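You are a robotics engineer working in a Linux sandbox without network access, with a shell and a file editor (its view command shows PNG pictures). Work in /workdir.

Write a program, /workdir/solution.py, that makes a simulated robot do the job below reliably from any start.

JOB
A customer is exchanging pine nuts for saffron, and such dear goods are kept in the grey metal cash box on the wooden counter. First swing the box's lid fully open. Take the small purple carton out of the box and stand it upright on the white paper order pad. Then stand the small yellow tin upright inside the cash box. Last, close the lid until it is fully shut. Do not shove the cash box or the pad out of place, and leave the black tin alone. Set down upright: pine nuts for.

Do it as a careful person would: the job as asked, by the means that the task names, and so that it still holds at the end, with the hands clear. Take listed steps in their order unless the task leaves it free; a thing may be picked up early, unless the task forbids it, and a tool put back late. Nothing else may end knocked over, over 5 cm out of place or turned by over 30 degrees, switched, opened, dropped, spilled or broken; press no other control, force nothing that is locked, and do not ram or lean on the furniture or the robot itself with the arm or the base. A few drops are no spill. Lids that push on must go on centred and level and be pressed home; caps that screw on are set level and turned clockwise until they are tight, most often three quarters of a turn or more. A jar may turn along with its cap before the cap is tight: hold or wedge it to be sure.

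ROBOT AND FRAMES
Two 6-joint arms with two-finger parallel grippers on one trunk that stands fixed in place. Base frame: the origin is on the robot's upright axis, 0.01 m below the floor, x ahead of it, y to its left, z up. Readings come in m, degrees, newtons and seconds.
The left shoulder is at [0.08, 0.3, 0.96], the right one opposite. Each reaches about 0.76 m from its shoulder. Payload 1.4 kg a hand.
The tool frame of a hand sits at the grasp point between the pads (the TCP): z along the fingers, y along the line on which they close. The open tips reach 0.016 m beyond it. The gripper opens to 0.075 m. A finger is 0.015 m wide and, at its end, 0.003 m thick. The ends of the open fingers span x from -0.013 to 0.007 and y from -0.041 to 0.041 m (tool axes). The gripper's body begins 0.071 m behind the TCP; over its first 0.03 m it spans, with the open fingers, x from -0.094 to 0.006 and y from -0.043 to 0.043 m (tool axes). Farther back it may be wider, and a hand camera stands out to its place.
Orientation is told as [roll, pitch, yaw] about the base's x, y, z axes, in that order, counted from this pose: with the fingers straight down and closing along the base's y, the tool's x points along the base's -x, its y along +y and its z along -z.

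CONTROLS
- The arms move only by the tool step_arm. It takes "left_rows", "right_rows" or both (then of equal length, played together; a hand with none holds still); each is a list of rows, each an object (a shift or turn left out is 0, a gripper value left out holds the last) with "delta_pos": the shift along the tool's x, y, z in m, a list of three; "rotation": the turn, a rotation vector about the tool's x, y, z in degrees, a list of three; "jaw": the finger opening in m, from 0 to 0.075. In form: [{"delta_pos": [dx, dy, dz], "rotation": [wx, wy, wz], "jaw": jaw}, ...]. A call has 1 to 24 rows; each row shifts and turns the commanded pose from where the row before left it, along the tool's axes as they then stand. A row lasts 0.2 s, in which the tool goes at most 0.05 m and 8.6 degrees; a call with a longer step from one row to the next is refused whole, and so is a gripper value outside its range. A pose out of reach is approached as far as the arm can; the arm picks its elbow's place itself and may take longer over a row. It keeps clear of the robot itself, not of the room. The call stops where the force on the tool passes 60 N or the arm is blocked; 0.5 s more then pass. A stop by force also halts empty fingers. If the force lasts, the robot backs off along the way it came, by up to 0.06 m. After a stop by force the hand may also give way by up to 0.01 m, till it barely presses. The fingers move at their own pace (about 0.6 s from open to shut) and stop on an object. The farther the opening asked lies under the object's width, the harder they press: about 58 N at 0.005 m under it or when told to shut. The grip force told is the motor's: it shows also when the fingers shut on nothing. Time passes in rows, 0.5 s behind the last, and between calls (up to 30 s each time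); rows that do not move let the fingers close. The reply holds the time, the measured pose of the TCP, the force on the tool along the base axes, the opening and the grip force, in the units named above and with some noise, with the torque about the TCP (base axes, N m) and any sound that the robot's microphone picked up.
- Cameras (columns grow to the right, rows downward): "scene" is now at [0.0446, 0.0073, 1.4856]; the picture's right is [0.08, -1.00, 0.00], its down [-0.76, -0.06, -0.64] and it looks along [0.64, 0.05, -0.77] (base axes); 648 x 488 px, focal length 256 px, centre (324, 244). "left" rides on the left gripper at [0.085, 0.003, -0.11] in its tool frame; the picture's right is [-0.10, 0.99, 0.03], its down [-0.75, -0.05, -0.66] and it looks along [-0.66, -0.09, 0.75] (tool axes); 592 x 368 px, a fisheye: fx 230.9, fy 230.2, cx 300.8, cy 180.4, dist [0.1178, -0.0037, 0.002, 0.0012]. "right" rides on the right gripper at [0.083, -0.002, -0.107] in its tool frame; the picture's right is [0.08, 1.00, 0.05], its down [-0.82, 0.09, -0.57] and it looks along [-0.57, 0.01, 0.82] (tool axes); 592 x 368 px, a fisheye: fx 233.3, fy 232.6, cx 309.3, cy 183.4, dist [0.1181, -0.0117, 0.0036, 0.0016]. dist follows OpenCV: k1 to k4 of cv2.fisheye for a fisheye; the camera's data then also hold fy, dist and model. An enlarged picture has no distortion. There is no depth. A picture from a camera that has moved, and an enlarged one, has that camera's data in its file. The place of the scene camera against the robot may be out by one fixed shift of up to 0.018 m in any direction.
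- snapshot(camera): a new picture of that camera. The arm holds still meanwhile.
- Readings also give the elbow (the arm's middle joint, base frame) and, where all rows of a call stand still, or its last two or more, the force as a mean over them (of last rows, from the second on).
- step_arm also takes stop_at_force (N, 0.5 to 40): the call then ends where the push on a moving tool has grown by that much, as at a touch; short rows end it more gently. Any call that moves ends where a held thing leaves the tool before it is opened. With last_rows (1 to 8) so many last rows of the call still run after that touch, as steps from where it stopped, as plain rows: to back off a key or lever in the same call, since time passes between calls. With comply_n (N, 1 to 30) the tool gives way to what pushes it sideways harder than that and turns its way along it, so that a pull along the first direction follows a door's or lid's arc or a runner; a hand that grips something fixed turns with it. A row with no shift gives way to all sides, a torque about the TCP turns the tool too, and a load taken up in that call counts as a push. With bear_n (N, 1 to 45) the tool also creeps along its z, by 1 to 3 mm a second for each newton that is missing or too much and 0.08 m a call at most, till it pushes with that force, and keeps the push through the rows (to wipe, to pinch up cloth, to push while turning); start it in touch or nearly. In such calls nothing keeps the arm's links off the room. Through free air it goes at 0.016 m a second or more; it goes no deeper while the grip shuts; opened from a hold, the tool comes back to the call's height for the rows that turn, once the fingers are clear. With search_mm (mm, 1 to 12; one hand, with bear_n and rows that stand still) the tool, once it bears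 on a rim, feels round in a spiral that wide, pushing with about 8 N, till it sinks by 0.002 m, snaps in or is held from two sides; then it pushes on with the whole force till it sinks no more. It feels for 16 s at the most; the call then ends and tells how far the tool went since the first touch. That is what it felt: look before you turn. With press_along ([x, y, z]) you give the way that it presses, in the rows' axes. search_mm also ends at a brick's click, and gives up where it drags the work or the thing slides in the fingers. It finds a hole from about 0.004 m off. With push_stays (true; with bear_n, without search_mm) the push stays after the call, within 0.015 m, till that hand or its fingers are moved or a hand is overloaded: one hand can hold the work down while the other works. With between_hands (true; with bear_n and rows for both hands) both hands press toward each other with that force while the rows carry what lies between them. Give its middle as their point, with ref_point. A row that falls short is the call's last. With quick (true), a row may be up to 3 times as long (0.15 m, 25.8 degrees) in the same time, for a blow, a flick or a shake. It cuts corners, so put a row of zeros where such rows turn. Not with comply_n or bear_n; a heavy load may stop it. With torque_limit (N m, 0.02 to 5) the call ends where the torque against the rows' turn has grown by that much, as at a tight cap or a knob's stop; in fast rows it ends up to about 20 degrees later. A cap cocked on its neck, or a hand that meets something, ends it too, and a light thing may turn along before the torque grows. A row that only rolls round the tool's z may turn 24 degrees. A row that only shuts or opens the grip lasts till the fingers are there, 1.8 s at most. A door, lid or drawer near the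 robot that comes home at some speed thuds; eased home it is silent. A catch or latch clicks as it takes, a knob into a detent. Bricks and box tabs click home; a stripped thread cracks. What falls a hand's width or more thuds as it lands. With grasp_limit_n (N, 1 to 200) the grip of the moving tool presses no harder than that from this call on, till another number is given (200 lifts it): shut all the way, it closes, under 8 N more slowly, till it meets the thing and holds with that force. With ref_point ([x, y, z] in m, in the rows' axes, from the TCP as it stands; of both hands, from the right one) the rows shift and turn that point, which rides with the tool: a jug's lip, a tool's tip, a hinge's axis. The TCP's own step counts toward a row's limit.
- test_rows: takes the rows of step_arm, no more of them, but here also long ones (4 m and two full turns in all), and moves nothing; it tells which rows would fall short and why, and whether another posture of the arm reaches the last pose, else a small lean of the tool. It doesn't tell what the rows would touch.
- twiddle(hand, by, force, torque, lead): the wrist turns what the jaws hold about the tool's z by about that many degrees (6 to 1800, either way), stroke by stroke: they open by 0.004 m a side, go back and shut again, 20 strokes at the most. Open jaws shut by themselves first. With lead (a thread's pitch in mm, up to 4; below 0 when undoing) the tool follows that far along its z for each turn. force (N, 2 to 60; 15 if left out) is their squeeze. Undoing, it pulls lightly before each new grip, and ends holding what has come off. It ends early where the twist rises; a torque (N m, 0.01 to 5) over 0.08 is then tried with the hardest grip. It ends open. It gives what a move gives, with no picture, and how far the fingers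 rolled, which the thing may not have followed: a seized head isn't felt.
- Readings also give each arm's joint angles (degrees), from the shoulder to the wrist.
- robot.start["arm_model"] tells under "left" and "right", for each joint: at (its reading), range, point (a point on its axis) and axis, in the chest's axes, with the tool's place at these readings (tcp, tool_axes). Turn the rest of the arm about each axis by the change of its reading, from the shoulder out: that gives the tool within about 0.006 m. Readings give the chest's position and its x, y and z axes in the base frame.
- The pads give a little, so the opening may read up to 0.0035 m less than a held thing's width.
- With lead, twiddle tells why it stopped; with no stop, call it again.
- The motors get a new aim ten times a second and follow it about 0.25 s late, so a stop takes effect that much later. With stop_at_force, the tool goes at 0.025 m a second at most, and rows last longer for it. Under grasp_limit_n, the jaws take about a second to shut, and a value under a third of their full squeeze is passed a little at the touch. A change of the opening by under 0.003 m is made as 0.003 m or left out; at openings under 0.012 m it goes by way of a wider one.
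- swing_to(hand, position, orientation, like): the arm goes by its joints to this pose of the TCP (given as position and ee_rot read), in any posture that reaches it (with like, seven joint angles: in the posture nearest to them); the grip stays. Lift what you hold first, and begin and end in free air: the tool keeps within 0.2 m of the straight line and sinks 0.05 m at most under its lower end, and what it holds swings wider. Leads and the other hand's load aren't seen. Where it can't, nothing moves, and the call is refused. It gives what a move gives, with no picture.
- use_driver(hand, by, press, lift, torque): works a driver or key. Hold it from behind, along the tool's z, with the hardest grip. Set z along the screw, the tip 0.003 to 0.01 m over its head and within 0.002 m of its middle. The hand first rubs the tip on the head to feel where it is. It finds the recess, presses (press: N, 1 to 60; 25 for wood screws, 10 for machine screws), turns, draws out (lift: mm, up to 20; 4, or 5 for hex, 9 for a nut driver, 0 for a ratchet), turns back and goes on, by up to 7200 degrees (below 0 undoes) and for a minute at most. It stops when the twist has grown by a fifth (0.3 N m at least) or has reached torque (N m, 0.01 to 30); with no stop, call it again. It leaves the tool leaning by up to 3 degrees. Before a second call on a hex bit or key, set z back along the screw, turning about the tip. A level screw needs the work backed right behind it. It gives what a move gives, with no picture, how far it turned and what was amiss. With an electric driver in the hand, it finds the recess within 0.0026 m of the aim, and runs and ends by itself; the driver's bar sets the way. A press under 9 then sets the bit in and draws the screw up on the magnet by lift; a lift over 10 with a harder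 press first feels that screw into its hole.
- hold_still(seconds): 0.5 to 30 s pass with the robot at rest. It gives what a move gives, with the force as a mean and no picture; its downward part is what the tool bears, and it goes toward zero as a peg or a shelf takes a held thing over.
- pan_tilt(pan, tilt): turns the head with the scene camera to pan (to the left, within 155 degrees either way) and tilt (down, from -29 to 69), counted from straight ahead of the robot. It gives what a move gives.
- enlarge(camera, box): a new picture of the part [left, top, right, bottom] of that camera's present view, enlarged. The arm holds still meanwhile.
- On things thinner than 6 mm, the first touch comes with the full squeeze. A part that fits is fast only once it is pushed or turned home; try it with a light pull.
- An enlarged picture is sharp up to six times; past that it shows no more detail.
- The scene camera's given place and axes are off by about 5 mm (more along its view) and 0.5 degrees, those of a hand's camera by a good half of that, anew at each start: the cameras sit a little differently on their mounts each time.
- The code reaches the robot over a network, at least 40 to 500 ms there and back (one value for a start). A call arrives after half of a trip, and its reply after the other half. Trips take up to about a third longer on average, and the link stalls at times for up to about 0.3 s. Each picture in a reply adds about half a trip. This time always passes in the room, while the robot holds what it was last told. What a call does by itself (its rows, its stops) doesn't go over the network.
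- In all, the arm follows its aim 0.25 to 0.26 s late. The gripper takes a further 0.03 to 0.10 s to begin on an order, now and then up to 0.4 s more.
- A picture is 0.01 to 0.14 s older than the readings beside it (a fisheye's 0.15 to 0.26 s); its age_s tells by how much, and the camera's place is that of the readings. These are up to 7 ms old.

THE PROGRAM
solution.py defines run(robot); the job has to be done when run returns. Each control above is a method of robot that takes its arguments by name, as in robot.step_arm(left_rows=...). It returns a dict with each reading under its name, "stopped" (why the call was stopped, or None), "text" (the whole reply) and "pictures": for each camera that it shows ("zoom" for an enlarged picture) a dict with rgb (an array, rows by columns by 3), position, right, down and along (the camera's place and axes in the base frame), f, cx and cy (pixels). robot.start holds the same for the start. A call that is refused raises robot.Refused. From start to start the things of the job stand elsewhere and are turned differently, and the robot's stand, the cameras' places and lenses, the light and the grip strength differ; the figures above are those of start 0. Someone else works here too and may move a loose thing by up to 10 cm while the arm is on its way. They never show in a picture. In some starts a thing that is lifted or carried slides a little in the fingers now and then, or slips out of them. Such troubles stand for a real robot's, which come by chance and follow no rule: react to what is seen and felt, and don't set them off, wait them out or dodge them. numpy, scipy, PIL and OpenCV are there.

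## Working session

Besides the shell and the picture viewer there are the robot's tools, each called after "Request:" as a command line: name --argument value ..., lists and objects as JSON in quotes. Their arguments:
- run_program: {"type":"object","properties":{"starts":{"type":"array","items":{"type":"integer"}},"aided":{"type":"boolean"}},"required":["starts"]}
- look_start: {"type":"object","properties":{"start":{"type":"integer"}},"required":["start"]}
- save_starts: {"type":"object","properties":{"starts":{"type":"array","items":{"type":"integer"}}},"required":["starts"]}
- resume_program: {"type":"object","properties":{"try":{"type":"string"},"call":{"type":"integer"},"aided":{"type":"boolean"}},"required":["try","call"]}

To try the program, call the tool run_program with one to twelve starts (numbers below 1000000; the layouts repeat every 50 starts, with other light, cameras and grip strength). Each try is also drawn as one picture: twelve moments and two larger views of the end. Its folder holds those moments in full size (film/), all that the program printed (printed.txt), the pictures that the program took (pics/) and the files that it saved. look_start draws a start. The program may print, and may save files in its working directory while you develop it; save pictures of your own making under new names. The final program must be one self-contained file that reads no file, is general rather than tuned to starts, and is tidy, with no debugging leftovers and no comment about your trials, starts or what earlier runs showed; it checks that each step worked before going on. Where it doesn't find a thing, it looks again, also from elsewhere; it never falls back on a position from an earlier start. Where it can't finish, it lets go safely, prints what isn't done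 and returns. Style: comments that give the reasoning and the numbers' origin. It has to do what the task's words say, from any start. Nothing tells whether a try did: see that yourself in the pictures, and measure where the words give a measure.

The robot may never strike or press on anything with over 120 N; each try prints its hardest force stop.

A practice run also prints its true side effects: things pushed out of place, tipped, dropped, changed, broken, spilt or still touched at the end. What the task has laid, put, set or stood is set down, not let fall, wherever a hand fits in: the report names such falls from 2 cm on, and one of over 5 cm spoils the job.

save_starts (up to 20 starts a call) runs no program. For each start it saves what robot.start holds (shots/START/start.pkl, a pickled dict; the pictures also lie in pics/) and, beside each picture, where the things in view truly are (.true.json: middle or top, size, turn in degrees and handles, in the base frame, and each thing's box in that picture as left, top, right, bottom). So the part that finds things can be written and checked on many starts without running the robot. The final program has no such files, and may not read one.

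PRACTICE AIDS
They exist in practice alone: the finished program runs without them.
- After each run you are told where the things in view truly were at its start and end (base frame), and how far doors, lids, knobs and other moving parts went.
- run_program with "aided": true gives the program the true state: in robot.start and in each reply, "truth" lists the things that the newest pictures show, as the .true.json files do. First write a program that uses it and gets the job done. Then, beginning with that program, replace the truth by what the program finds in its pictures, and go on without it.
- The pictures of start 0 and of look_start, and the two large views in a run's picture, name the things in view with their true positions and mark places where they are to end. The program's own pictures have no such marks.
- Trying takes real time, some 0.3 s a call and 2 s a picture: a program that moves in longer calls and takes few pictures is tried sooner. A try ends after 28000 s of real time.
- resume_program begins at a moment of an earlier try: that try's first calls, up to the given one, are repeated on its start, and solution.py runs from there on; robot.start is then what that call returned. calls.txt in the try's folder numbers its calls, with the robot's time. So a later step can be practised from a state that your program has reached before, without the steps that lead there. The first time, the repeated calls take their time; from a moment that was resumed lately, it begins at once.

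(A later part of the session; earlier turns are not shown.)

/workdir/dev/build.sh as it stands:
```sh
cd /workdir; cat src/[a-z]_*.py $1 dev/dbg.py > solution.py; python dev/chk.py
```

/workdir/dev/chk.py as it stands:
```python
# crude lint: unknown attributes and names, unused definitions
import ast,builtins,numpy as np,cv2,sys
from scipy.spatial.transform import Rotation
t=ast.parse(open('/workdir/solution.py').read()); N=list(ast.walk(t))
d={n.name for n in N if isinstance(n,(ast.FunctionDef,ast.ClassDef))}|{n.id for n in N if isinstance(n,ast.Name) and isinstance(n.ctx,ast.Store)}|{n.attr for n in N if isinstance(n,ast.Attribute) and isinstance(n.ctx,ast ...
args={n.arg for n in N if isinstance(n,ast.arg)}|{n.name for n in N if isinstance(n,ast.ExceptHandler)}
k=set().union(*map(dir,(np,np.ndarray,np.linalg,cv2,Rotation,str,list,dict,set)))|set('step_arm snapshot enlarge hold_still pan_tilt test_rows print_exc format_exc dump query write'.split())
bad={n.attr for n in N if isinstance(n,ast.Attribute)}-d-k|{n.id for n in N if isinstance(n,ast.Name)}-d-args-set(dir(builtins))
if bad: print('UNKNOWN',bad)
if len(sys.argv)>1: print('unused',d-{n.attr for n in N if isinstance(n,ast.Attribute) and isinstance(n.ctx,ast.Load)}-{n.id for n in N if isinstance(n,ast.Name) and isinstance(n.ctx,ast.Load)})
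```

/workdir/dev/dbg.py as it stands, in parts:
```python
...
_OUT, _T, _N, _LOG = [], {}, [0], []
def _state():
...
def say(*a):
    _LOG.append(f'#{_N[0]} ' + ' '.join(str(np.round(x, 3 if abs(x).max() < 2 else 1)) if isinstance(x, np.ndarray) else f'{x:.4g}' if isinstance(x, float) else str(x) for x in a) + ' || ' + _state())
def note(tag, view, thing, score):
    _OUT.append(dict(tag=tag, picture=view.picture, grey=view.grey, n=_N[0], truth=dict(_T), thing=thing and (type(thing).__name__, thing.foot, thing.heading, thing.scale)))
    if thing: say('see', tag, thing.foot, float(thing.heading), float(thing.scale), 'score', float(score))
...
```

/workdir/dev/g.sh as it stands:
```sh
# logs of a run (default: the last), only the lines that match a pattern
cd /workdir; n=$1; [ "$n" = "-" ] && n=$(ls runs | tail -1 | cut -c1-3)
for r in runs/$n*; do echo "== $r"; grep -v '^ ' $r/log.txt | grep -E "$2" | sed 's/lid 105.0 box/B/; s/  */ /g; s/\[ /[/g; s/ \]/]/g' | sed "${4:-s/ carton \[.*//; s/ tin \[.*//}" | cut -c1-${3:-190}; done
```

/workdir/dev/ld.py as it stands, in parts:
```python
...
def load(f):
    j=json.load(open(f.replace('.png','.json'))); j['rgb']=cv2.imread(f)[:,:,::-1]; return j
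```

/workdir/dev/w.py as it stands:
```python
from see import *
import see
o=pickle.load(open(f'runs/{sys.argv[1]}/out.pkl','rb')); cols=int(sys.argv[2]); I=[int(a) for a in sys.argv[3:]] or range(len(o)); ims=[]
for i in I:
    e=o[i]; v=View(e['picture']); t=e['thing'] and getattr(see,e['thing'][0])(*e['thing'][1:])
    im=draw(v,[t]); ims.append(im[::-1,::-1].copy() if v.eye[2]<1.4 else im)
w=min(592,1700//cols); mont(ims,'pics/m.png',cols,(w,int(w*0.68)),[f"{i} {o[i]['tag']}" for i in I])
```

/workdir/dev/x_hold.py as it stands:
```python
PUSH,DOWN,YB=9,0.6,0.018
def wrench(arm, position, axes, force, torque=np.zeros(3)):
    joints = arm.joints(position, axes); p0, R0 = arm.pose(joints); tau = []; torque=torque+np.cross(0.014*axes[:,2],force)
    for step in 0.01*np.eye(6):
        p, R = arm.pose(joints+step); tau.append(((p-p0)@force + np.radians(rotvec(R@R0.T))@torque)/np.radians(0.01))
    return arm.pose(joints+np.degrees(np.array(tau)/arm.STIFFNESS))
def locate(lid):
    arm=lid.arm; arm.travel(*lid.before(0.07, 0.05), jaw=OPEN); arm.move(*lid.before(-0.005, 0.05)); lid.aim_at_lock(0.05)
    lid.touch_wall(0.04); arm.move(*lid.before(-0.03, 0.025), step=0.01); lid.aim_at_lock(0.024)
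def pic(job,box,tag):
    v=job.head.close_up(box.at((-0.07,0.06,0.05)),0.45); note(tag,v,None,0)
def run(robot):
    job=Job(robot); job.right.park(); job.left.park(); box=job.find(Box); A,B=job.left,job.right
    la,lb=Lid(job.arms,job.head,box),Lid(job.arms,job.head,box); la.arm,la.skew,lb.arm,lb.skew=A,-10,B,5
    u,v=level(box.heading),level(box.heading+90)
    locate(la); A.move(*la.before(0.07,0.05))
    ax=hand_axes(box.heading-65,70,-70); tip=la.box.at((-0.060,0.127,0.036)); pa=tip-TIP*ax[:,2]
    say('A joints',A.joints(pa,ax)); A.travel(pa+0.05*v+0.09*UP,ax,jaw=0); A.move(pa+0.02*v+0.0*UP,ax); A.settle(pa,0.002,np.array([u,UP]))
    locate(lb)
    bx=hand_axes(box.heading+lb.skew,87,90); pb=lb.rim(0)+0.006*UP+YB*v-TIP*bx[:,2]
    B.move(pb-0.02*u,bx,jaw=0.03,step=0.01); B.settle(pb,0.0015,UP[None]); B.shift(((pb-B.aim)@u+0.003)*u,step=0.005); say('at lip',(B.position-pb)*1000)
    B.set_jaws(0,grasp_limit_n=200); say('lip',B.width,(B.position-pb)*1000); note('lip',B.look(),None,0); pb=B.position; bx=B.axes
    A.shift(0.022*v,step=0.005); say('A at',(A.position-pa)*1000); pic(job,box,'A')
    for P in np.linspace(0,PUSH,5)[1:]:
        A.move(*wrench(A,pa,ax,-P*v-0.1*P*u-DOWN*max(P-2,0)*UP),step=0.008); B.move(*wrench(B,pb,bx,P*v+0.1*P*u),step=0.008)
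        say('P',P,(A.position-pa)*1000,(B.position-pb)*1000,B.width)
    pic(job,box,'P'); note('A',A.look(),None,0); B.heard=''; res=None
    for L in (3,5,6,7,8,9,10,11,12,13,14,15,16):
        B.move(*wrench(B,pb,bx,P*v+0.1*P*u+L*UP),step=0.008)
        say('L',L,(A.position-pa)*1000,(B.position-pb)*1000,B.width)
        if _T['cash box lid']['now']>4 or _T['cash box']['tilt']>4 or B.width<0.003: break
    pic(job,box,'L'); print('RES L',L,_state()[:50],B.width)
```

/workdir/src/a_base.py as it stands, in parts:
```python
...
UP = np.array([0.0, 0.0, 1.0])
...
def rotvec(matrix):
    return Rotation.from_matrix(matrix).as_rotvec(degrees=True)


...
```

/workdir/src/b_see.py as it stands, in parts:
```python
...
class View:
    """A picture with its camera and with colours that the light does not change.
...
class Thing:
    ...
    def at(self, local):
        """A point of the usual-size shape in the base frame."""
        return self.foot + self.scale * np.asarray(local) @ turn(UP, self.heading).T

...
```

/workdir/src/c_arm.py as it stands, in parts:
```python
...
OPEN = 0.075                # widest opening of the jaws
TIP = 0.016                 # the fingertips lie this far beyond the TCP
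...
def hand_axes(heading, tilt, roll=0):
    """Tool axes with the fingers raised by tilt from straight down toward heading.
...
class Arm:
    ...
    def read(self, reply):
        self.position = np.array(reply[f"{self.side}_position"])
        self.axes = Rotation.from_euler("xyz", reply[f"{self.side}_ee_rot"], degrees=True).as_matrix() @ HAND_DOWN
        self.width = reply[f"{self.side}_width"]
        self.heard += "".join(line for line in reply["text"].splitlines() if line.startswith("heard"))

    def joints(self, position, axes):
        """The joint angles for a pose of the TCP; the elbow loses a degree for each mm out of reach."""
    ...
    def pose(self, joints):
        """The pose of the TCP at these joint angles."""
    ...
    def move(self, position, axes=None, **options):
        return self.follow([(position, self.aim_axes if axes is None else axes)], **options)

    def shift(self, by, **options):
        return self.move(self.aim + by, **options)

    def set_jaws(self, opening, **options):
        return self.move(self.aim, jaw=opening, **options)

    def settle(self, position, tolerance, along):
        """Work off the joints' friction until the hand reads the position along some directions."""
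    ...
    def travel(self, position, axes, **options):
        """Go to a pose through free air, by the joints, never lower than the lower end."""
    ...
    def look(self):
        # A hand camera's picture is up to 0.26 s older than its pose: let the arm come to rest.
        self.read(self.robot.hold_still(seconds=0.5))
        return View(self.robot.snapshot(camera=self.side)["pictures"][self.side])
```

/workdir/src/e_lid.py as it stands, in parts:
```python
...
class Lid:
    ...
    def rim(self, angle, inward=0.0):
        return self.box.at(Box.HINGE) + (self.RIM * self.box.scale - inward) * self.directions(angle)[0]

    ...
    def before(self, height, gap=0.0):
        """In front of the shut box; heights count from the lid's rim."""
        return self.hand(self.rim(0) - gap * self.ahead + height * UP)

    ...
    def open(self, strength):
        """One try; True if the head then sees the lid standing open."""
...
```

```bash
cd /workdir && sh dev/g.sh - ' (A|at|lip|P|L|!!) ' 130; cd dev; cat m2.py | head -20
```

```text
== runs/053_start57
#58 A joints [0.3 30.5 109.1 -13.2 -54.9 -38.8] || lid -0.0 box 1,-1 y0 t0
#108 at lip [-2.9 -0.4 -0.9] || lid -0.0 box 6,2 y-2 t0
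#109 lip 0.0076 [-2.7 0.6 -0.8] || lid 0.0 box 9,3 y-1 t0
#112 A at [-5.7 40.1 -4.5] || lid 0.0 box 9,3 y-1 t0
#115 P 2.25 [-1.9 6.2 -2.] [-1.8 3. 1.2] 0.0076 || lid 0.0 box 9,3 y-1 t0
#117 P 4.5 [-7.8 2.7 -8.9] [-2.5 4.1 1.1] 0.0075 || lid 0.0 box 9,2 y-1 t0
#119 P 6.75 [-20.3 -18.3 -13.9] [-2.7 5.1 1.6] 0.0075 || lid 0.0 box 9,2 y-1 t0
#121 P 9 [-22.1 -19.8 -14.4] [-3.7 6.6 1.6] 0.0076 || lid 0.0 box 9,3 y-2 t0
#125 L 3 [-22.1 -19.8 -14.4] [-3.5 6.6 3.4] 0.0077 || lid 0.1 box 9,3 y-2 t0
#126 L 5 [-22.1 -19.8 -14.4] [-3.2 6.3 4.7] 0.0077 || lid 0.1 box 9,3 y-2 t0
#127 L 6 [-22.1 -19.8 -14.4] [-2.8 8.3 8.6] 0.0075 || lid 0.1 box 8,5 y-2 t1
#128 L 7 [-22.1 -19.8 -14.4] [-2.9 8.8 10.3] 0.0074 || lid 0.1 box 8,5 y-2 t2
#129 L 8 [-22.1 -19.8 -14.4] [-2.7 9.3 12.3] 0.0073 || lid 0.1 box 8,5 y-3 t2
#130 L 9 [-22.1 -19.8 -14.4] [-2.6 9.3 13.5] 0.0073 || lid 0.1 box 8,6 y-3 t3
#131 L 10 [-22.1 -19.8 -14.4] [-2.6 9.5 14.8] 0.0073 || lid 0.1 box 7,6 y-3 t3
#132 L 11 [-22.1 -19.8 -14.4] [-2.5 10.2 16.8] 0.0072 || lid 0.1 box 7,7 y-3 t4
#133 L 12 [-22.1 -19.8 -14.4] [-2.4 10.2 18.1] 0.0072 || lid 0.1 box 7,7 y-3 t4
#134 L 13 [-22.1 -19.8 -14.4] [-2.3 10.8 19.7] 0.0072 || lid 0.1 box 7,7 y-3 t4
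#135 L 14 [-22.1 -19.8 -14.4] [-2.4 11.4 24.1] 0.0072 || lid 0.1 box 6,8 y-3 t5
== runs/053_start64
#42 A joints [-7.7 21.2 118.4 -18.4 -48.7 -45.5] || lid -0.0 box 2,-1 y0 t0
#87 at lip [0.57 0.047 1.733] || lid -0.0 box 8,1 y-1 t0
#88 lip 0.0084 [0.8 0.5 2.] || lid 0.0 box 9,2 y-1 t0
#91 A at [-1.3 40.9 -3.2] || lid 0.0 box 9,2 y-1 t0
#94 P 2.25 [-3.9 7.6 -6.] [-2. 2.5 0.4] 0.0081 || lid 0.0 box 9,1 y-1 t0
#96 P 4.5 [-7.6 4.4 -12.1] [-2.6 3.3 0.5] 0.0081 || lid 0.0 box 9,1 y-1 t0
#98 P 6.75 [-21.6 -11. -17.7] [-2.7 3.9 1.] 0.0081 || lid 0.0 box 9,1 y-1 t0
#100 P 9 [-22.4 -12.5 -17.5] [-3.4 4.4 1.1] 0.0081 || lid -0.0 box 9,1 y-1 t0
#104 L 3 [-22.4 -12.5 -17.5] [-2.8 4.3 2.2] 0.0081 || lid 0.0 box 9,1 y-1 t0
#105 L 5 [-22.4 -12.5 -17.5] [-3.2 4.2 3.3] 0.0084 || lid 0.0 box 9,1 y-1 t0
#106 L 6 [-22.4 -12.5 -17.5] [-3. 4.1 3.8] 0.0084 || lid 0.0 box 9,1 y-1 t0
#107 L 7 [-22.4 -12.5 -17.5] [-2.7 4. 3.9] 0.0084 || lid 0.0 box 9,1 y-1 t0
#108 L 8 [-22.4 -12.5 -17.5] [-2.6 3.9 4.4] 0.0084 || lid 0.0 box 9,1 y-1 t0
#109 L 9 [-22.4 -12.5 -17.5] [-2.5 3.9 4.9] 0.0084 || lid 0.1 box 9,1 y-1 t0
#110 L 10 [-22.4 -12.5 -17.5] [-2.1 4.4 6.7] 0.0084 || lid 0.1 box 9,2 y-1 t0
from see import *
ims=[];lab=[]
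for r in sys.argv[3:]:
    for e in pickle.load(open(f'/workdir/runs/{r}/out.pkl','rb')):
        if e['tag']==sys.argv[1]: ims.append(np.ascontiguousarray(e['picture']['rgb'][:,:,::-1])); lab.append(r)
cols=int(sys.argv[2]); w=min(592,1700//cols); mont(ims,'/workdir/pics/m.png',cols,(w,int(w*0.65)),lab)
```

```bash
cd /workdir && python -c "
import pickle
o=pickle.load(open('runs/053_start57/out.pkl','rb')); print([(i,e['tag']) for i,e in enumerate(o)])"; python dev/w.py 053_start57 3 5 6 7 8 9
```

```text
[(0, 'cash box'), (1, 'lock'), (2, 'lock'), (3, 'lock'), (4, 'lock'), (5, 'lip'), (6, 'A'), (7, 'P'), (8, 'A'), (9, 'L')]
```

View /workdir/pics/m.png

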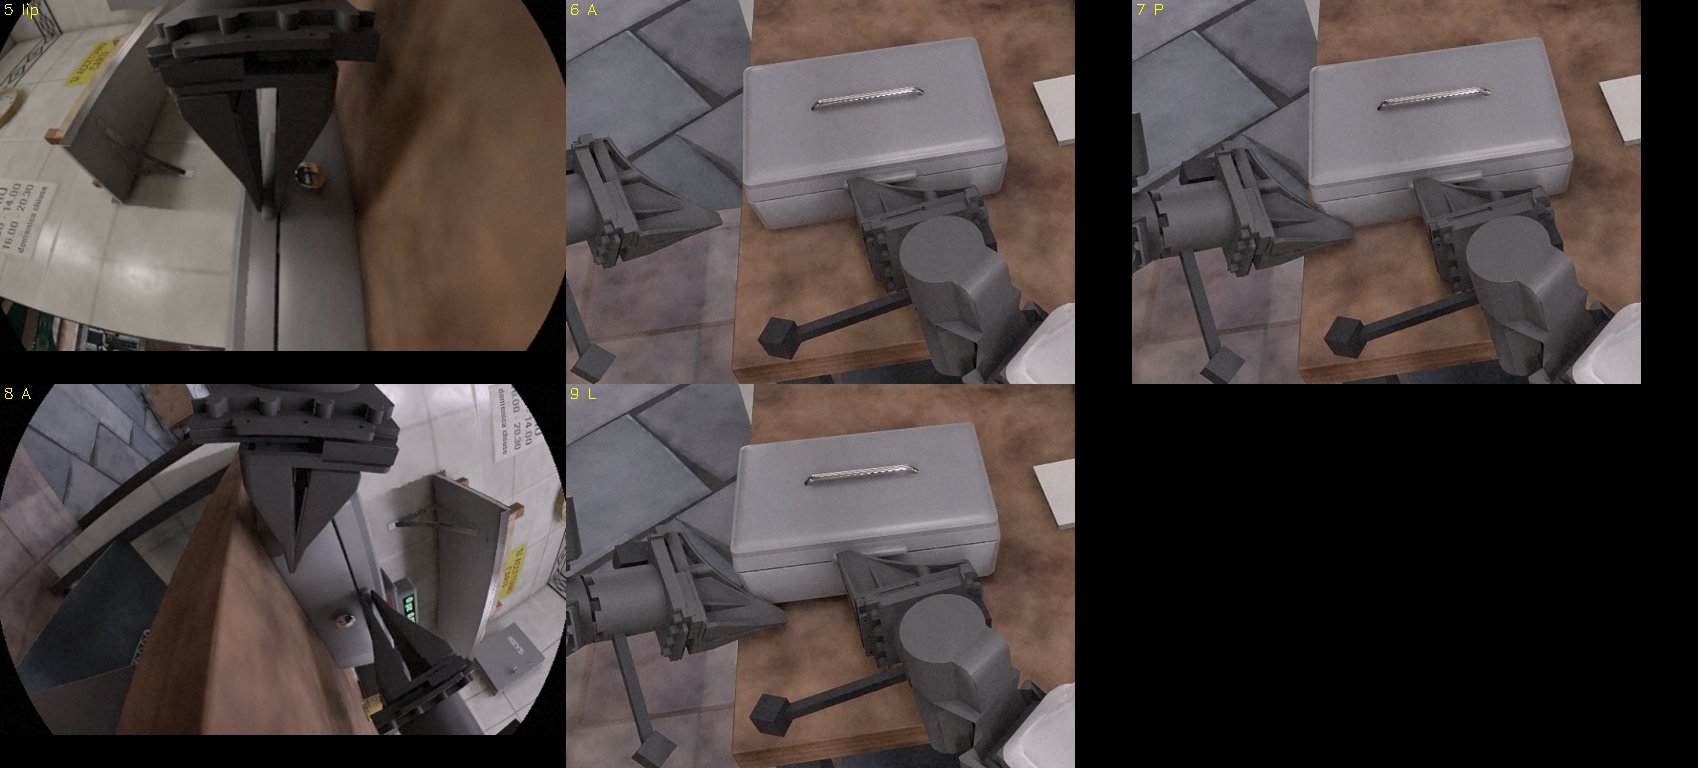

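```bash
cd /workdir && grep range runs/053_start64/log.txt | cut -c1-150; python - <<'E'
p='dev/x_hold.py'; s=open(p).read()
a=s.index("    locate(la)"); 
s=s[:a]+'''    locate(la); A.move(*la.before(0.07,0.05))
    ax=hand_axes(box.heading-65,70,-70); tip=la.box.at((-0.040,0.127,0.040)); pa=tip-TIP*ax[:,2]
    A.travel(pa+0.05*v+0.09*UP,ax,jaw=0); A.move(pa+0.025*v+0.0*UP,ax); A.settle(pa,0.002,np.array([u,UP]))
    locate(lb)
    bx=hand_axes(box.heading+lb.skew,87,90); pb=lb.rim(0)+0.006*UP+YB*v-TIP*bx[:,2]
    B.move(pb-0.02*u,bx,jaw=0.03,step=0.01); B.settle(pb,0.0015,UP[None]); B.shift(((pb-B.aim)@u+0.0)*u,step=0.005); say('at lip',(B.position-pb)*1000)
    B.set_jaws(0,grasp_limit_n=200); say('lip',B.width,(B.position-pb)*1000,B.joints(pb,bx)); pb=B.position; bx=B.axes
    for i in range(4): A.shift(-0.008*v,step=0.005); say('A at',(A.position-pa)*1000)
    pa=A.position; ax=A.axes
    for P in np.linspace(0,PUSH,5)[1:]:
        A.move(*wrench(A,pa,ax,-P*v),step=0.008); B.move(*wrench(B,pb,bx,P*v),step=0.008)
        say('P',P,(A.position-pa)*1000,(B.position-pb)*1000,B.width)
    pic(job,box,'P')
    for D in range(1,13):
        A.move(*wrench(A,pa,ax,-P*v-D*UP),step=0.008); say('D',D,(A.position-pa)*1000)
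        if A.position[2]<pa[2]-0.012: break
    pic(job,box,'D'); B.heard=''
    for L in (3,5,6,7,8,9,10,11,12,13,14,15,16):
        B.move(*wrench(B,pb,bx,P*v+L*UP,0.04*L*v),step=0.008)
        say('L',L,(A.position-pa)*1000,(B.position-pb)*1000,B.width)
        if _T['cash box lid']['now']>4 or _T['cash box']['tilt']>4 or B.width<0.003: break
    pic(job,box,'L'); print('RES L',L,_state()[:50],B.width)
'''
s=s.replace('PUSH,DOWN,YB=9,','PUSH,DOWN,YB=10,')
open(p,'w').write(s)
E
sh dev/build.sh dev/x_hold.py
```

```text
#110 range [[ 42.3  23.  137.1 -90.9 -21.8  95.8]] || lid 0.1 box 9,2 y-1 t0
```

Request:
run_program --starts '[64,57]' --aided true

```text
start 64: the program ran to its end; ended at 97 s after 110 calls; force stops 0; side effects: cash box is still touched; cash box lid is still touched; picture: runs/054_start64/film.png
truly, at the start (base frame, m): cash box lid middle [0.555, -0.036, 0.979], turned to -0.0 degrees (shut 0.0, open 105.0); saffron carton middle [0.536, -0.038, 0.931], turned 95.0 degrees; order pad middle [0.632, -0.275, 0.902], turned 98.0 degrees; pine nut tin middle [0.487, -0.267, 0.928], turned -156.0 degrees; pepper tin middle [0.393, -0.384, 0.928], turned 119.0 degrees; cash box middle [0.558, -0.036, 0.926], turned -85.0 degrees; cash register void key middle [0.616, -0.449, 1.066], slid to -0.0 (shut 0.0, open 0.004); cash register drawer release key middle [0.613, -0.501, 1.066], slid to -0.0 (shut 0.0, open 0.004)
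truly, at the end (base frame, m): cash box lid middle [0.559, -0.037, 0.98], turned to 0.0 degrees (shut 0.0, open 105.0); saffron carton middle [0.54, -0.038, 0.932], turned 95.0 degrees; order pad middle [0.632, -0.275, 0.902], turned 98.0 degrees; pine nut tin middle [0.487, -0.267, 0.928], turned -156.0 degrees; cash box middle [0.561, -0.037, 0.927], turned -85.0 degrees
truly, parts that move: cash box lid turns from 0 (shut) to 105 (open) degrees: -0 at the start, -0 to -0 on the way, 0 at the end; cash register void key slides from 0 (shut) to 4 (open) mm: -0 at the start, -0 to -0 on the way, -0 at the end; cash register drawer release key slides from 0 (shut) to 4 (open) mm: -0 at the start, -0 to -0 on the way, -0 at the end; cash register bag key slides from 0 (shut) to 4 (open) mm: -0 at the start, -0 to -0 on the way, -0 at the end; cash register total key slides from 0 (shut) to 4 (open) mm: -0 at the start, -0 to -0 on the way, -0 at the end; cash register juice key slides from 0 (shut) to 4 (open) mm: -0 at the start, -0 to -0 on the way, -0 at the end; cash register chestnuts key slides from 0 (shut) to 4 (open) mm: -0 at the start, -0 to -0 on the way, -0 at the end; cash register drawer slides from 0 (shut) to 240 (open) mm: 0 at the start, 0 to 0 on the way, 0 at the end
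Failure('the right arm cannot reach that far')

start 57: the program ran to its end; ended at 116 s after 136 calls; force stops 0; side effects: cash box lid is still touched; cash box is still touched; picture: runs/054_start57/film.png
truly, at the start (base frame, m): cash box lid middle [0.581, 0.03, 0.965], turned to -0.0 degrees (shut 0.0, open 105.0); saffron carton middle [0.565, 0.028, 0.926], turned 95.0 degrees; order pad middle [0.631, -0.208, 0.896], turned 97.0 degrees; pine nut tin middle [0.529, -0.283, 0.921], turned -80.0 degrees; pepper tin middle [0.439, -0.346, 0.921], turned 68.0 degrees; cash box middle [0.584, 0.03, 0.917], turned -85.0 degrees; cash register void key middle [0.671, -0.401, 1.061], slid to -0.0 (shut 0.0, open 0.004); cash register drawer release key middle [0.672, -0.453, 1.061], slid to -0.0 (shut 0.0, open 0.004)
truly, at the end (base frame, m): cash box lid middle [0.588, 0.033, 0.975], turned to 0.1 degrees (shut 0.0, open 105.0); saffron carton middle [0.567, 0.034, 0.938], turned 93.0 degrees; order pad middle [0.631, -0.208, 0.896], turned 97.0 degrees; pine nut tin middle [0.529, -0.283, 0.921], turned -80.0 degrees; cash box middle [0.586, 0.035, 0.928], turned -87.0 degrees; pepper tin middle [0.439, -0.346, 0.921], turned 68.0 degrees
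truly, parts that move: cash box lid turns from 0 (shut) to 105 (open) degrees: -0 at the start, -0 to 0.1 on the way, 0.1 at the end; cash register void key slides from 0 (shut) to 4 (open) mm: -0 at the start, -0 to -0 on the way, -0 at the end; cash register drawer release key slides from 0 (shut) to 4 (open) mm: -0 at the start, -0 to -0 on the way, -0 at the end; cash register bag key slides from 0 (shut) to 4 (open) mm: -0 at the start, -0 to -0 on the way, -0 at the end; cash register total key slides from 0 (shut) to 4 (open) mm: -0 at the start, -0 to -0 on the way, -0 at the end; cash register juice key slides from 0 (shut) to 4 (open) mm: -0 at the start, -0 to -0 on the way, -0 at the end; cash register granita key slides from 0 (shut) to 4 (open) mm: -0 at the start, -0 to -0 on the way, -0 at the end; cash register wine key slides from 0 (shut) to 4 (open) mm: -0 at the start, -0 to -0 on the way, -0 at the end
RES L 13 lid 0.1 box 2,5 y-2 t6 0.0073
```

```bash
cd /workdir && sh dev/g.sh - ' (A|at|lip|P|L|D|!!|range) ' 130
```

```text
== runs/054_start57
#106 at lip [-3.6 -0.8 -1.8] || lid -0.0 box 2,0 y0 t0
#107 lip 0.0076 [-3.5 0.4 -1.1] [46.4 29.7 126.3 -62.3 -36.6 92.2] || lid 0.0 box 5,1 y0 t0
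#108 A at [-1.7 17.9 0.4] || lid 0.0 box 5,1 y0 t0
#109 A at [-1. 10.5 0.6] || lid 0.0 box 5,1 y0 t0
#110 A at [1. 6.1 -0.8] || lid 0.0 box 5,1 y0 t0
#111 A at [5.2 5.4 -2.7] || lid 0.0 box 5,1 y0 t0
#113 P 2.5 [0.3 0.3 0.] [-2.1 3.6 0.9] 0.0075 || lid 0.0 box 5,1 y0 t0
#115 P 5 [-0.5 -0.4 -0.1] [-2.6 4.7 0.9] 0.0075 || lid 0.0 box 5,1 y0 t0
#117 P 7.5 [-2. -1.2 -1.] [-3.1 5.6 1.4] 0.0075 || lid 0.0 box 5,1 y0 t0
#119 P 10 [-2. -1.9 -0.8] [-3.6 6.6 1.6] 0.0075 || lid 0.0 box 5,1 y0 t0
#121 D 1 [-2.9 -1.7 -2.4] || lid 0.0 box 5,1 y0 t0
#122 D 2 [-4.5 -2.8 -6.5] || lid 0.0 box 5,1 y0 t0
#123 D 3 [-7.6 -3.2 -12.] || lid 0.0 box 5,1 y0 t0
#124 D 4 [-10.3 -4.1 -18.1] || lid 0.0 box 5,1 y0 t0
#126 L 3 [-10.3 -4.1 -18.1] [-3.3 6.4 2.9] 0.0077 || lid 0.0 box 5,1 y0 t0
#127 L 5 [-10.3 -4.1 -18.1] [-3.2 6.4 4.7] 0.0076 || lid 0.0 box 5,1 y0 t0
#128 L 6 [-10.3 -4.1 -18.1] [-2.9 6.4 6.4] 0.0075 || lid 0.1 box 5,1 y-1 t1
#129 L 7 [-10.3 -4.1 -18.1] [-2.5 6.7 9.3] 0.0073 || lid 0.0 box 4,1 y-1 t2
#130 L 8 [-10.3 -4.1 -18.1] [-2.2 7.1 11.7] 0.0073 || lid 0.1 box 4,1 y-1 t2
#131 L 9 [-10.3 -4.1 -18.1] [-1.9 7.3 13.] 0.0073 || lid 0.1 box 4,1 y-1 t3
#132 L 10 [-10.3 -4.1 -18.1] [-1.7 7.2 14.4] 0.0073 || lid 0.1 box 4,1 y-1 t3
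#133 L 11 [-10.3 -4.1 -18.1] [-1.8 7.3 15.3] 0.0072 || lid 0.1 box 4,1 y-1 t3
#134 L 12 [-10.3 -4.1 -18.1] [-1.8 7.2 16.6] 0.0072 || lid 0.1 box 4,1 y-1 t3
#135 L 13 [-10.3 -4.1 -18.1] [-3. 10.1 25.3] 0.0073 || lid 0.1 box 2,5 y-2 t6
== runs/054_start64
#85 at lip [-2.8 0.4 0.5] || lid -0.0 box 3,-1 y0 t0
#86 lip 0.0084 [-2.4 0.7 2.] [39.9 25.9 142.2 -74.7 -30.5 91.8] || lid 0.0 box 3,-1 y0 t0
#87 A at [-1.8 18.2 0.4] || lid 0.0 box 3,-1 y0 t0
#88 A at [-1.8 10.6 -1.5] || lid 0.0 box 3,-1 y0 t0
#89 A at [0.1 6.9 -3.3] || lid 0.0 box 3,-1 y0 t0
#90 A at [3.2 5.8 -8.5] || lid 0.0 box 3,-1 y0 t0
#92 P 2.5 [-1. 0.2 -0.9] [-2. 3. 0.6] 0.0081 || lid -0.0 box 3,-1 y0 t0
#94 P 5 [-1.4 -0.4 -0.7] [-2.5 3.8 0.7] 0.0081 || lid -0.0 box 3,-1 y0 t0
#96 P 7.5 [-1.6 -1.1 -0.7] [-3. 4.7 1.1] 0.0081 || lid -0.0 box 3,-1 y0 t0
#98 P 10 [-3.5 -2.4 -1.8] [-3.5 5.2 1.1] 0.0081 || lid -0.0 box 3,-1 y0 t0
#100 D 1 [-3.9 -2.3 -2.3] || lid 0.0 box 3,-1 y0 t0
#101 D 2 [-7.3 -3.1 -8.2] || lid 0.0 box 3,-1 y0 t0
#102 D 3 [-10.4 -3.6 -13.5] || lid -0.0 box 3,-1 y0 t0
#104 L 3 [-10.4 -3.6 -13.5] [-3.2 5.2 2.4] 0.0081 || lid 0.0 box 3,-1 y0 t0
#105 L 5 [-10.4 -3.6 -13.5] [-3.1 4.9 3.1] 0.0081 || lid 0.0 box 3,-1 y0 t0
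#106 L 6 [-10.4 -3.6 -13.5] [-3. 4.8 3.6] 0.0081 || lid 0.0 box 3,-1 y0 t0
#107 L 7 [-10.4 -3.6 -13.5] [-2.9 5. 3.8] 0.0081 || lid 0.0 box 3,-1 y0 t0
#108 L 8 [-10.4 -3.6 -13.5] [-2.9 4.9 4.3] 0.0084 || lid 0.0 box 3,-1 y0 t0
#109 L 9 [-10.4 -3.6 -13.5] [-2.7 4.8 4.8] 0.0084 || lid 0.0 box 3,-1 y0 t0
#110 L 10 [-10.4 -3.6 -13.5] [-2.6 4.9 6.4] 0.0084 || lid 0.0 box 3,-1 y0 t0
#110 range [[43.2 22.8 139.1 -90.4 -20.7 95.6]] || lid 0.0 box 3,-1 y0 t0
```

```bash
cd /workdir && python - <<'E'
p='dev/x_hold.py'; s=open(p).read()
s=s.replace("ax=hand_axes(box.heading-65,70,-70); tip=la.box.at((-0.040,0.127,0.040)); pa=tip-TIP*ax[:,2]","ax=hand_axes(box.heading-45,58); tip=la.box.at((-0.050,0.127,0.045)); pa=tip-ax@[0,OPEN/2,TIP]")
s=s.replace("A.travel(pa+0.05*v+0.09*UP,ax,jaw=0); A.move(pa+0.025*v+0.0*UP,ax);","A.travel(pa+0.04*v+0.09*UP-0.01*u,ax); A.move(pa+0.025*v-0.005*u,ax);")
s=s.replace("A.move(*wrench(A,pa,ax,-P*v),","A.move(*wrench(A,pa,ax,-P*v,np.cross(OPEN/2*ax[:,1],-P*v)),")
s=s.replace("A.move(*wrench(A,pa,ax,-P*v-D*UP),","A.move(*wrench(A,pa,ax,-P*v-D*UP,np.cross(OPEN/2*ax[:,1],-P*v-D*UP)),")
s=s.replace("    pa=A.position; ax=A.axes\n","    pa=pa+((A.position-pa)@v)*v; note('A',A.look(),None,0)\n")
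s=s.replace("return arm.pose(joints+np.degrees(np.array(tau)/arm.STIFFNESS))","return arm.pose(np.clip(joints+np.degrees(np.array(tau)/arm.STIFFNESS),arm.LOWEST,arm.HIGHEST))")
open(p,'w').write(s)
E
sh dev/build.sh dev/x_hold.py
```

```text
(no output)
```

Request:
run_program --starts '[64,57]' --aided true

```text
start 64: the program ran to its end; ended at 111 s after 126 calls; force stops 0; side effects: cash box is still touched; cash box lid is still touched; picture: runs/055_start64/film.png
truly, at the start (base frame, m): cash box lid middle [0.555, -0.036, 0.979], turned to -0.0 degrees (shut 0.0, open 105.0); saffron carton middle [0.536, -0.038, 0.931], turned 95.0 degrees; order pad middle [0.632, -0.275, 0.902], turned 98.0 degrees; pine nut tin middle [0.487, -0.267, 0.928], turned -156.0 degrees; pepper tin middle [0.393, -0.384, 0.928], turned 119.0 degrees; cash box middle [0.558, -0.036, 0.926], turned -85.0 degrees; cash register void key middle [0.616, -0.449, 1.066], slid to -0.0 (shut 0.0, open 0.004); cash register drawer release key middle [0.613, -0.501, 1.066], slid to -0.0 (shut 0.0, open 0.004)
truly, at the end (base frame, m): cash box lid middle [0.558, -0.036, 0.98], turned to 0.1 degrees (shut 0.0, open 105.0); saffron carton middle [0.539, -0.038, 0.931], turned 95.0 degrees; order pad middle [0.632, -0.275, 0.902], turned 98.0 degrees; pine nut tin middle [0.487, -0.267, 0.928], turned -156.0 degrees; cash box middle [0.56, -0.036, 0.927], turned -85.0 degrees; pepper tin middle [0.393, -0.384, 0.928], turned 119.0 degrees
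truly, parts that move: cash box lid turns from 0 (shut) to 105 (open) degrees: -0 at the start, -0 to 0.1 on the way, 0.1 at the end; cash register void key slides from 0 (shut) to 4 (open) mm: -0 at the start, -0 to -0 on the way, -0 at the end; cash register drawer release key slides from 0 (shut) to 4 (open) mm: -0 at the start, -0 to -0 on the way, -0 at the end; cash register bag key slides from 0 (shut) to 4 (open) mm: -0 at the start, -0 to -0 on the way, -0 at the end; cash register total key slides from 0 (shut) to 4 (open) mm: -0 at the start, -0 to -0 on the way, -0 at the end; cash register juice key slides from 0 (shut) to 4 (open) mm: -0 at the start, -0 to -0 on the way, -0 at the end; cash register chestnuts key slides from 0 (shut) to 4 (open) mm: -0 at the start, -0 to -0 on the way, -0 at the end; cash register drawer slides from 0 (shut) to 240 (open) mm: 0 at the start, 0 to 0 on the way, 0 at the end
RES L 16 lid 0.1 box 2,0 y0 t0 0.0084

start 57: the program ran to its end; ended at 128 s after 148 calls; force stops 0; side effects: cash box is still touched; cash box lid is still touched; picture: runs/055_start57/film.png
truly, at the start (base frame, m): cash box lid middle [0.581, 0.03, 0.965], turned to -0.0 degrees (shut 0.0, open 105.0); saffron carton middle [0.565, 0.028, 0.926], turned 95.0 degrees; order pad middle [0.631, -0.208, 0.896], turned 97.0 degrees; pine nut tin middle [0.529, -0.283, 0.921], turned -80.0 degrees; pepper tin middle [0.439, -0.346, 0.921], turned 68.0 degrees; cash box middle [0.584, 0.03, 0.917], turned -85.0 degrees; cash register void key middle [0.671, -0.401, 1.061], slid to -0.0 (shut 0.0, open 0.004); cash register drawer release key middle [0.672, -0.453, 1.061], slid to -0.0 (shut 0.0, open 0.004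)
truly, at the end (base frame, m): cash box lid middle [0.586, 0.032, 0.967], turned to 0.2 degrees (shut 0.0, open 105.0); saffron carton middle [0.568, 0.031, 0.928], turned 94.0 degrees; order pad middle [0.631, -0.208, 0.896], turned 97.0 degrees; pine nut tin middle [0.529, -0.283, 0.921], turned -80.0 degrees; cash box middle [0.587, 0.032, 0.92], turned -86.0 degrees; pepper tin middle [0.439, -0.346, 0.921], turned 68.0 degrees
truly, parts that move: cash box lid turns from 0 (shut) to 105 (open) degrees: -0 at the start, -0 to 0.2 on the way, 0.2 at the end; cash register void key slides from 0 (shut) to 4 (open) mm: -0 at the start, -0 to -0 on the way, -0 at the end; cash register drawer release key slides from 0 (shut) to 4 (open) mm: -0 at the start, -0 to -0 on the way, -0 at the end; cash register bag key slides from 0 (shut) to 4 (open) mm: -0 at the start, -0 to -0 on the way, -0 at the end; cash register total key slides from 0 (shut) to 4 (open) mm: -0 at the start, -0 to -0 on the way, -0 at the end; cash register juice key slides from 0 (shut) to 4 (open) mm: -0 at the start, -0 to -0 on the way, -0 at the end; cash register granita key slides from 0 (shut) to 4 (open) mm: -0 at the start, -0 to -0 on the way, -0 at the end; cash register wine key slides from 0 (shut) to 4 (open) mm: -0 at the start, -0 to -0 on the way, -0 at the end
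RES L 16 lid 0.2 box 3,2 y-1 t2 0.0073
```

```bash
cd /workdir && sh dev/g.sh - ' (A|P|L|D|!!|range) ' 130; python dev/w.py 055_start57 2 5 6 7 8
```

```text
== runs/055_start57
#108 A at [-4.1 18.4 -1.6] || lid 0.0 box 4,1 y0 t0
#109 A at [-5.9 11.6 -5.6] || lid 0.0 box 4,1 y0 t0
#110 A at [-4.7 6.4 -6.2] || lid 0.0 box 4,1 y0 t0
#111 A at [-3. 5.1 -7.6] || lid 0.1 box 4,1 y0 t0
#115 P 2.5 [-3.5 0.7 -6.2] [-2.4 3.7 0.7] 0.0075 || lid 0.0 box 4,1 y0 t0
#117 P 5 [-3.9 -0.2 -5.7] [-2.8 4.7 1.4] 0.0075 || lid 0.0 box 4,1 y0 t0
#119 P 7.5 [-4.4 -0.9 -5.4] [-3.5 5.9 1.1] 0.0076 || lid 0.0 box 4,1 y0 t0
#121 P 10 [-4.5 -1.6 -5.2] [-3.7 6.8 1.7] 0.0076 || lid 0.0 box 4,1 y0 t0
#123 D 1 [-4.6 -1.5 -5.3] || lid 0.0 box 4,1 y0 t0
#124 D 2 [-4.8 -1.2 -5.9] || lid 0.0 box 4,1 y0 t0
#125 D 3 [-5. -1.3 -6.2] || lid 0.1 box 4,1 y0 t0
#126 D 4 [-5.3 -1.4 -6.4] || lid 0.1 box 4,1 y0 t0
#127 D 5 [-5.2 -1. -7.] || lid 0.1 box 4,1 y0 t0
#128 D 6 [-5.4 -1. -7.4] || lid 0.1 box 4,1 y0 t0
#129 D 7 [-5.6 -1.1 -7.7] || lid 0.1 box 4,1 y0 t0
#130 D 8 [-5.8 -1.1 -8.] || lid 0.0 box 4,1 y-1 t0
#131 D 9 [-6.1 -1. -8.3] || lid 0.0 box 4,1 y-1 t0
#132 D 10 [-8.5 -1.2 -11.6] || lid 0.0 box 4,1 y-1 t0
#133 D 11 [-10.2 -1.6 -13.6] || lid 0.0 box 4,1 y-1 t0
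#135 L 3 [-10.2 -1.6 -13.6] [-3.5 6.7 2.4] 0.0076 || lid 0.0 box 4,1 y-1 t0
#136 L 5 [-10.2 -1.6 -13.6] [-3.4 6.8 3.5] 0.0076 || lid 0.1 box 4,1 y-1 t0
#137 L 6 [-10.2 -1.6 -13.6] [-3.3 6.8 4.] 0.0076 || lid 0.1 box 4,1 y-1 t0
#138 L 7 [-10.2 -1.6 -13.6] [-3.1 6.6 4.7] 0.0076 || lid 0.1 box 4,1 y-1 t0
#139 L 8 [-10.2 -1.6 -13.6] [-3.2 6.9 5.1] 0.0076 || lid 0.1 box 4,1 y-1 t0
#140 L 9 [-10.2 -1.6 -13.6] [-3.5 7. 6.] 0.0075 || lid 0.1 box 4,2 y-1 t0
#141 L 10 [-10.2 -1.6 -13.6] [-3.5 7.1 6.5] 0.0075 || lid 0.1 box 4,2 y-1 t0
#142 L 11 [-10.2 -1.6 -13.6] [-3.3 7.2 7.4] 0.0075 || lid 0.1 box 4,2 y-1 t0
#143 L 12 [-10.2 -1.6 -13.6] [-3.2 7.1 7.7] 0.0075 || lid 0.2 box 4,2 y-1 t0
#144 L 13 [-10.2 -1.6 -13.6] [-3.2 7. 8.4] 0.0075 || lid 0.2 box 4,2 y-1 t0
#145 L 14 [-10.2 -1.6 -13.6] [-3.1 7.1 9.5] 0.0074 || lid 0.2 box 4,2 y-1 t0
#146 L 15 [-10.2 -1.6 -13.6] [-2.9 7.3 10.9] 0.0074 || lid 0.2 box 3,2 y-1 t1
#147 L 16 [-10.2 -1.6 -13.6] [-3.1 8. 13.8] 0.0073 || lid 0.2 box 3,2 y-1 t2
== runs/055_start64
#87 A at [-6.1 19.1 -6.4] || lid 0.0 box 3,0 y0 t0
#88 A at [-5.3 12.2 -6.9] || lid 0.0 box 3,0 y0 t0
#89 A at [-3.6 4.5 -6.7] || lid 0.0 box 3,0 y0 t0
#90 A at [-2.8 2.4 -7.2] || lid 0.0 box 3,0 y0 t0
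#94 P 2.5 [-2.8 0.2 -6.] [-1.9 2.7 0.6] 0.0081 || lid -0.0 box 3,0 y0 t0
#96 P 5 [-3.3 -0.7 -5.3] [-2.3 3.4 1.] 0.0081 || lid -0.0 box 3,0 y0 t0
#98 P 7.5 [-3.5 -1.5 -5.2] [-2.9 4.2 1.] 0.0081 || lid -0.0 box 3,0 y0 t0
#100 P 10 [-3.7 -2.3 -4.8] [-3.4 5.1 1.] 0.0081 || lid 0.0 box 3,0 y0 t0
#102 D 1 [-3.8 -2.3 -5.2] || lid 0.0 box 3,0 y0 t0
#103 D 2 [-4.1 -2.3 -5.5] || lid 0.0 box 3,0 y0 t0
#104 D 3 [-4.3 -2.4 -5.8] || lid 0.0 box 3,0 y0 t0
#105 D 4 [-4.4 -2.2 -6.5] || lid 0.0 box 3,0 y0 t0
#106 D 5 [-4.6 -2.2 -6.6] || lid 0.0 box 3,0 y0 t0
#107 D 6 [-4.6 -2.4 -7.] || lid 0.0 box 3,0 y0 t0
#108 D 7 [-4.8 -2.4 -7.3] || lid 0.0 box 3,0 y0 t0
#109 D 8 [-5.2 -2.6 -7.6] || lid 0.0 box 3,0 y0 t0
#110 D 9 [-7. -2.6 -9.8] || lid 0.0 box 3,0 y0 t0
#111 D 10 [-15.6 -3.7 -19.6] || lid 0.0 box 3,0 y0 t0
#113 L 3 [-15.6 -3.7 -19.6] [-3.5 5.4 2.5] 0.0081 || lid 0.0 box 2,0 y0 t0
#114 L 5 [-15.6 -3.7 -19.6] [-3.2 5.3 3.2] 0.0084 || lid 0.0 box 2,0 y0 t0
#115 L 6 [-15.6 -3.7 -19.6] [-3.2 5.3 3.4] 0.0084 || lid 0.0 box 2,0 y0 t0
#116 L 7 [-15.6 -3.7 -19.6] [-3.5 5.3 3.8] 0.0084 || lid 0.0 box 2,0 y0 t0
#117 L 8 [-15.6 -3.7 -19.6] [-3.5 5.2 4.1] 0.0084 || lid 0.0 box 2,0 y0 t0
#118 L 9 [-15.6 -3.7 -19.6] [-3.2 4.9 4.5] 0.0084 || lid 0.0 box 2,0 y0 t0
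#119 L 10 [-15.6 -3.7 -19.6] [-3.2 4.9 4.8] 0.0084 || lid 0.1 box 2,0 y0 t0
#120 L 11 [-15.6 -3.7 -19.6] [-3.2 4.9 5.] 0.0084 || lid 0.1 box 2,0 y0 t0
#121 L 12 [-15.6 -3.7 -19.6] [-3. 5. 5.5] 0.0084 || lid 0.1 box 2,0 y0 t0
#122 L 13 [-15.6 -3.7 -19.6] [-3. 5. 5.5] 0.0084 || lid 0.1 box 2,0 y0 t0
#123 L 14 [-15.6 -3.7 -19.6] [-2.9 5. 5.8] 0.0084 || lid 0.1 box 2,0 y0 t0
#124 L 15 [-15.6 -3.7 -19.6] [-2.5 5.4 6.8] 0.0084 || lid 0.1 box 2,0 y0 t0
#125 L 16 [-15.6 -3.7 -19.6] [-2.6 5.5 6.9] 0.0084 || lid 0.1 box 2,0 y0 t0
```

View /workdir/pics/m.png

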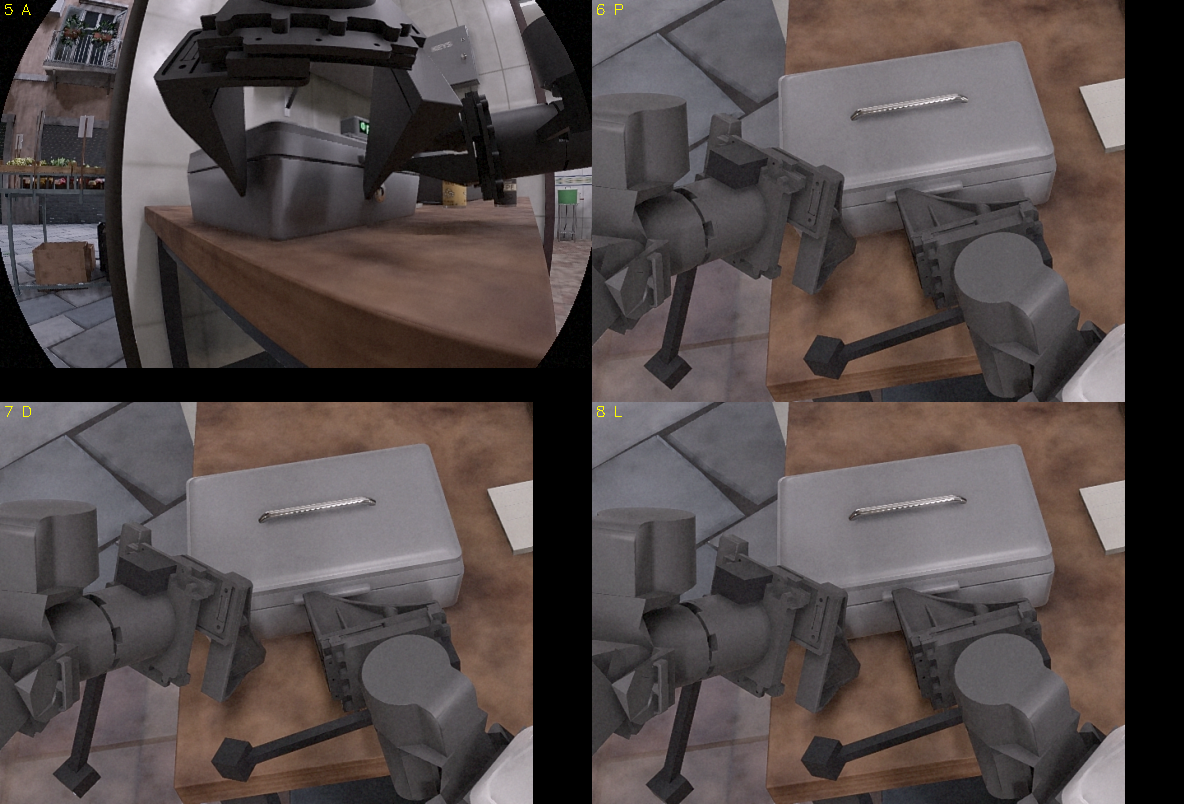

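```bash
cd /workdir && python - <<'E'
p='dev/x_hold.py'; s=open(p).read()
a=s.index("    pic(job,box,'P')")
s=s[:a]+'''    D=0.7*P; A.move(*wrench(A,pa,ax,-P*v-D*UP,np.cross(OPEN/2*ax[:,1],-P*v-D*UP)),step=0.008); say('D',D,(A.position-pa)*1000)
    A.look(); note('A',View(robot.enlarge(camera='left',box=[160,70,400,220])['pictures']['zoom']),None,0); B.heard=''
    for L in (4,6,8,9,10,11,12,13,14,15,16,17,18,19,20,22,24):
        B.move(*wrench(B,pb,bx,P*v+L*UP,0.07*L*v+0.03*L*u),step=0.008); F,M=felt(B)
        say('L',L,(A.position-pa)*1000,(B.position-pb)*1000,B.width,'F',F,'M',np.round(M,1))
        if _T['cash box lid']['now']>2 or _T['cash box']['tilt']>4 or B.width<0.003: break
    pic(job,box,'L'); print('RES L',L,_state()[:50],B.width)
def felt(arm):
    q=arm.joints(arm.position,arm.axes); p0,R0=arm.pose(q); J=[]
    for step in 0.01*np.eye(6):
        p,R=arm.pose(q+step); J.append(np.r_[p+0.014*R[:,2]-p0-0.014*R0[:,2],np.radians(rotvec(R@R0.T))]/np.radians(0.01))
    w=np.linalg.solve(J,np.radians(arm.joints(arm.aim,arm.aim_axes)-q)*arm.STIFFNESS); return w[:3],w[3:]
'''
s=s.replace('PUSH,DOWN,YB=10,0.6,0.018','PUSH,DOWN,YB=16,0.6,0.018').replace("box.heading-45,58","box.heading-45,61").replace("0.127,0.045","0.127,0.048").replace("np.linspace(0,PUSH,5)","np.linspace(0,PUSH,7)").replace("lb.skew,87,90","lb.skew,84,90")
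open(p,'w').write(s)
E
sh dev/build.sh dev/x_hold.py
```

```text
(no output)
```

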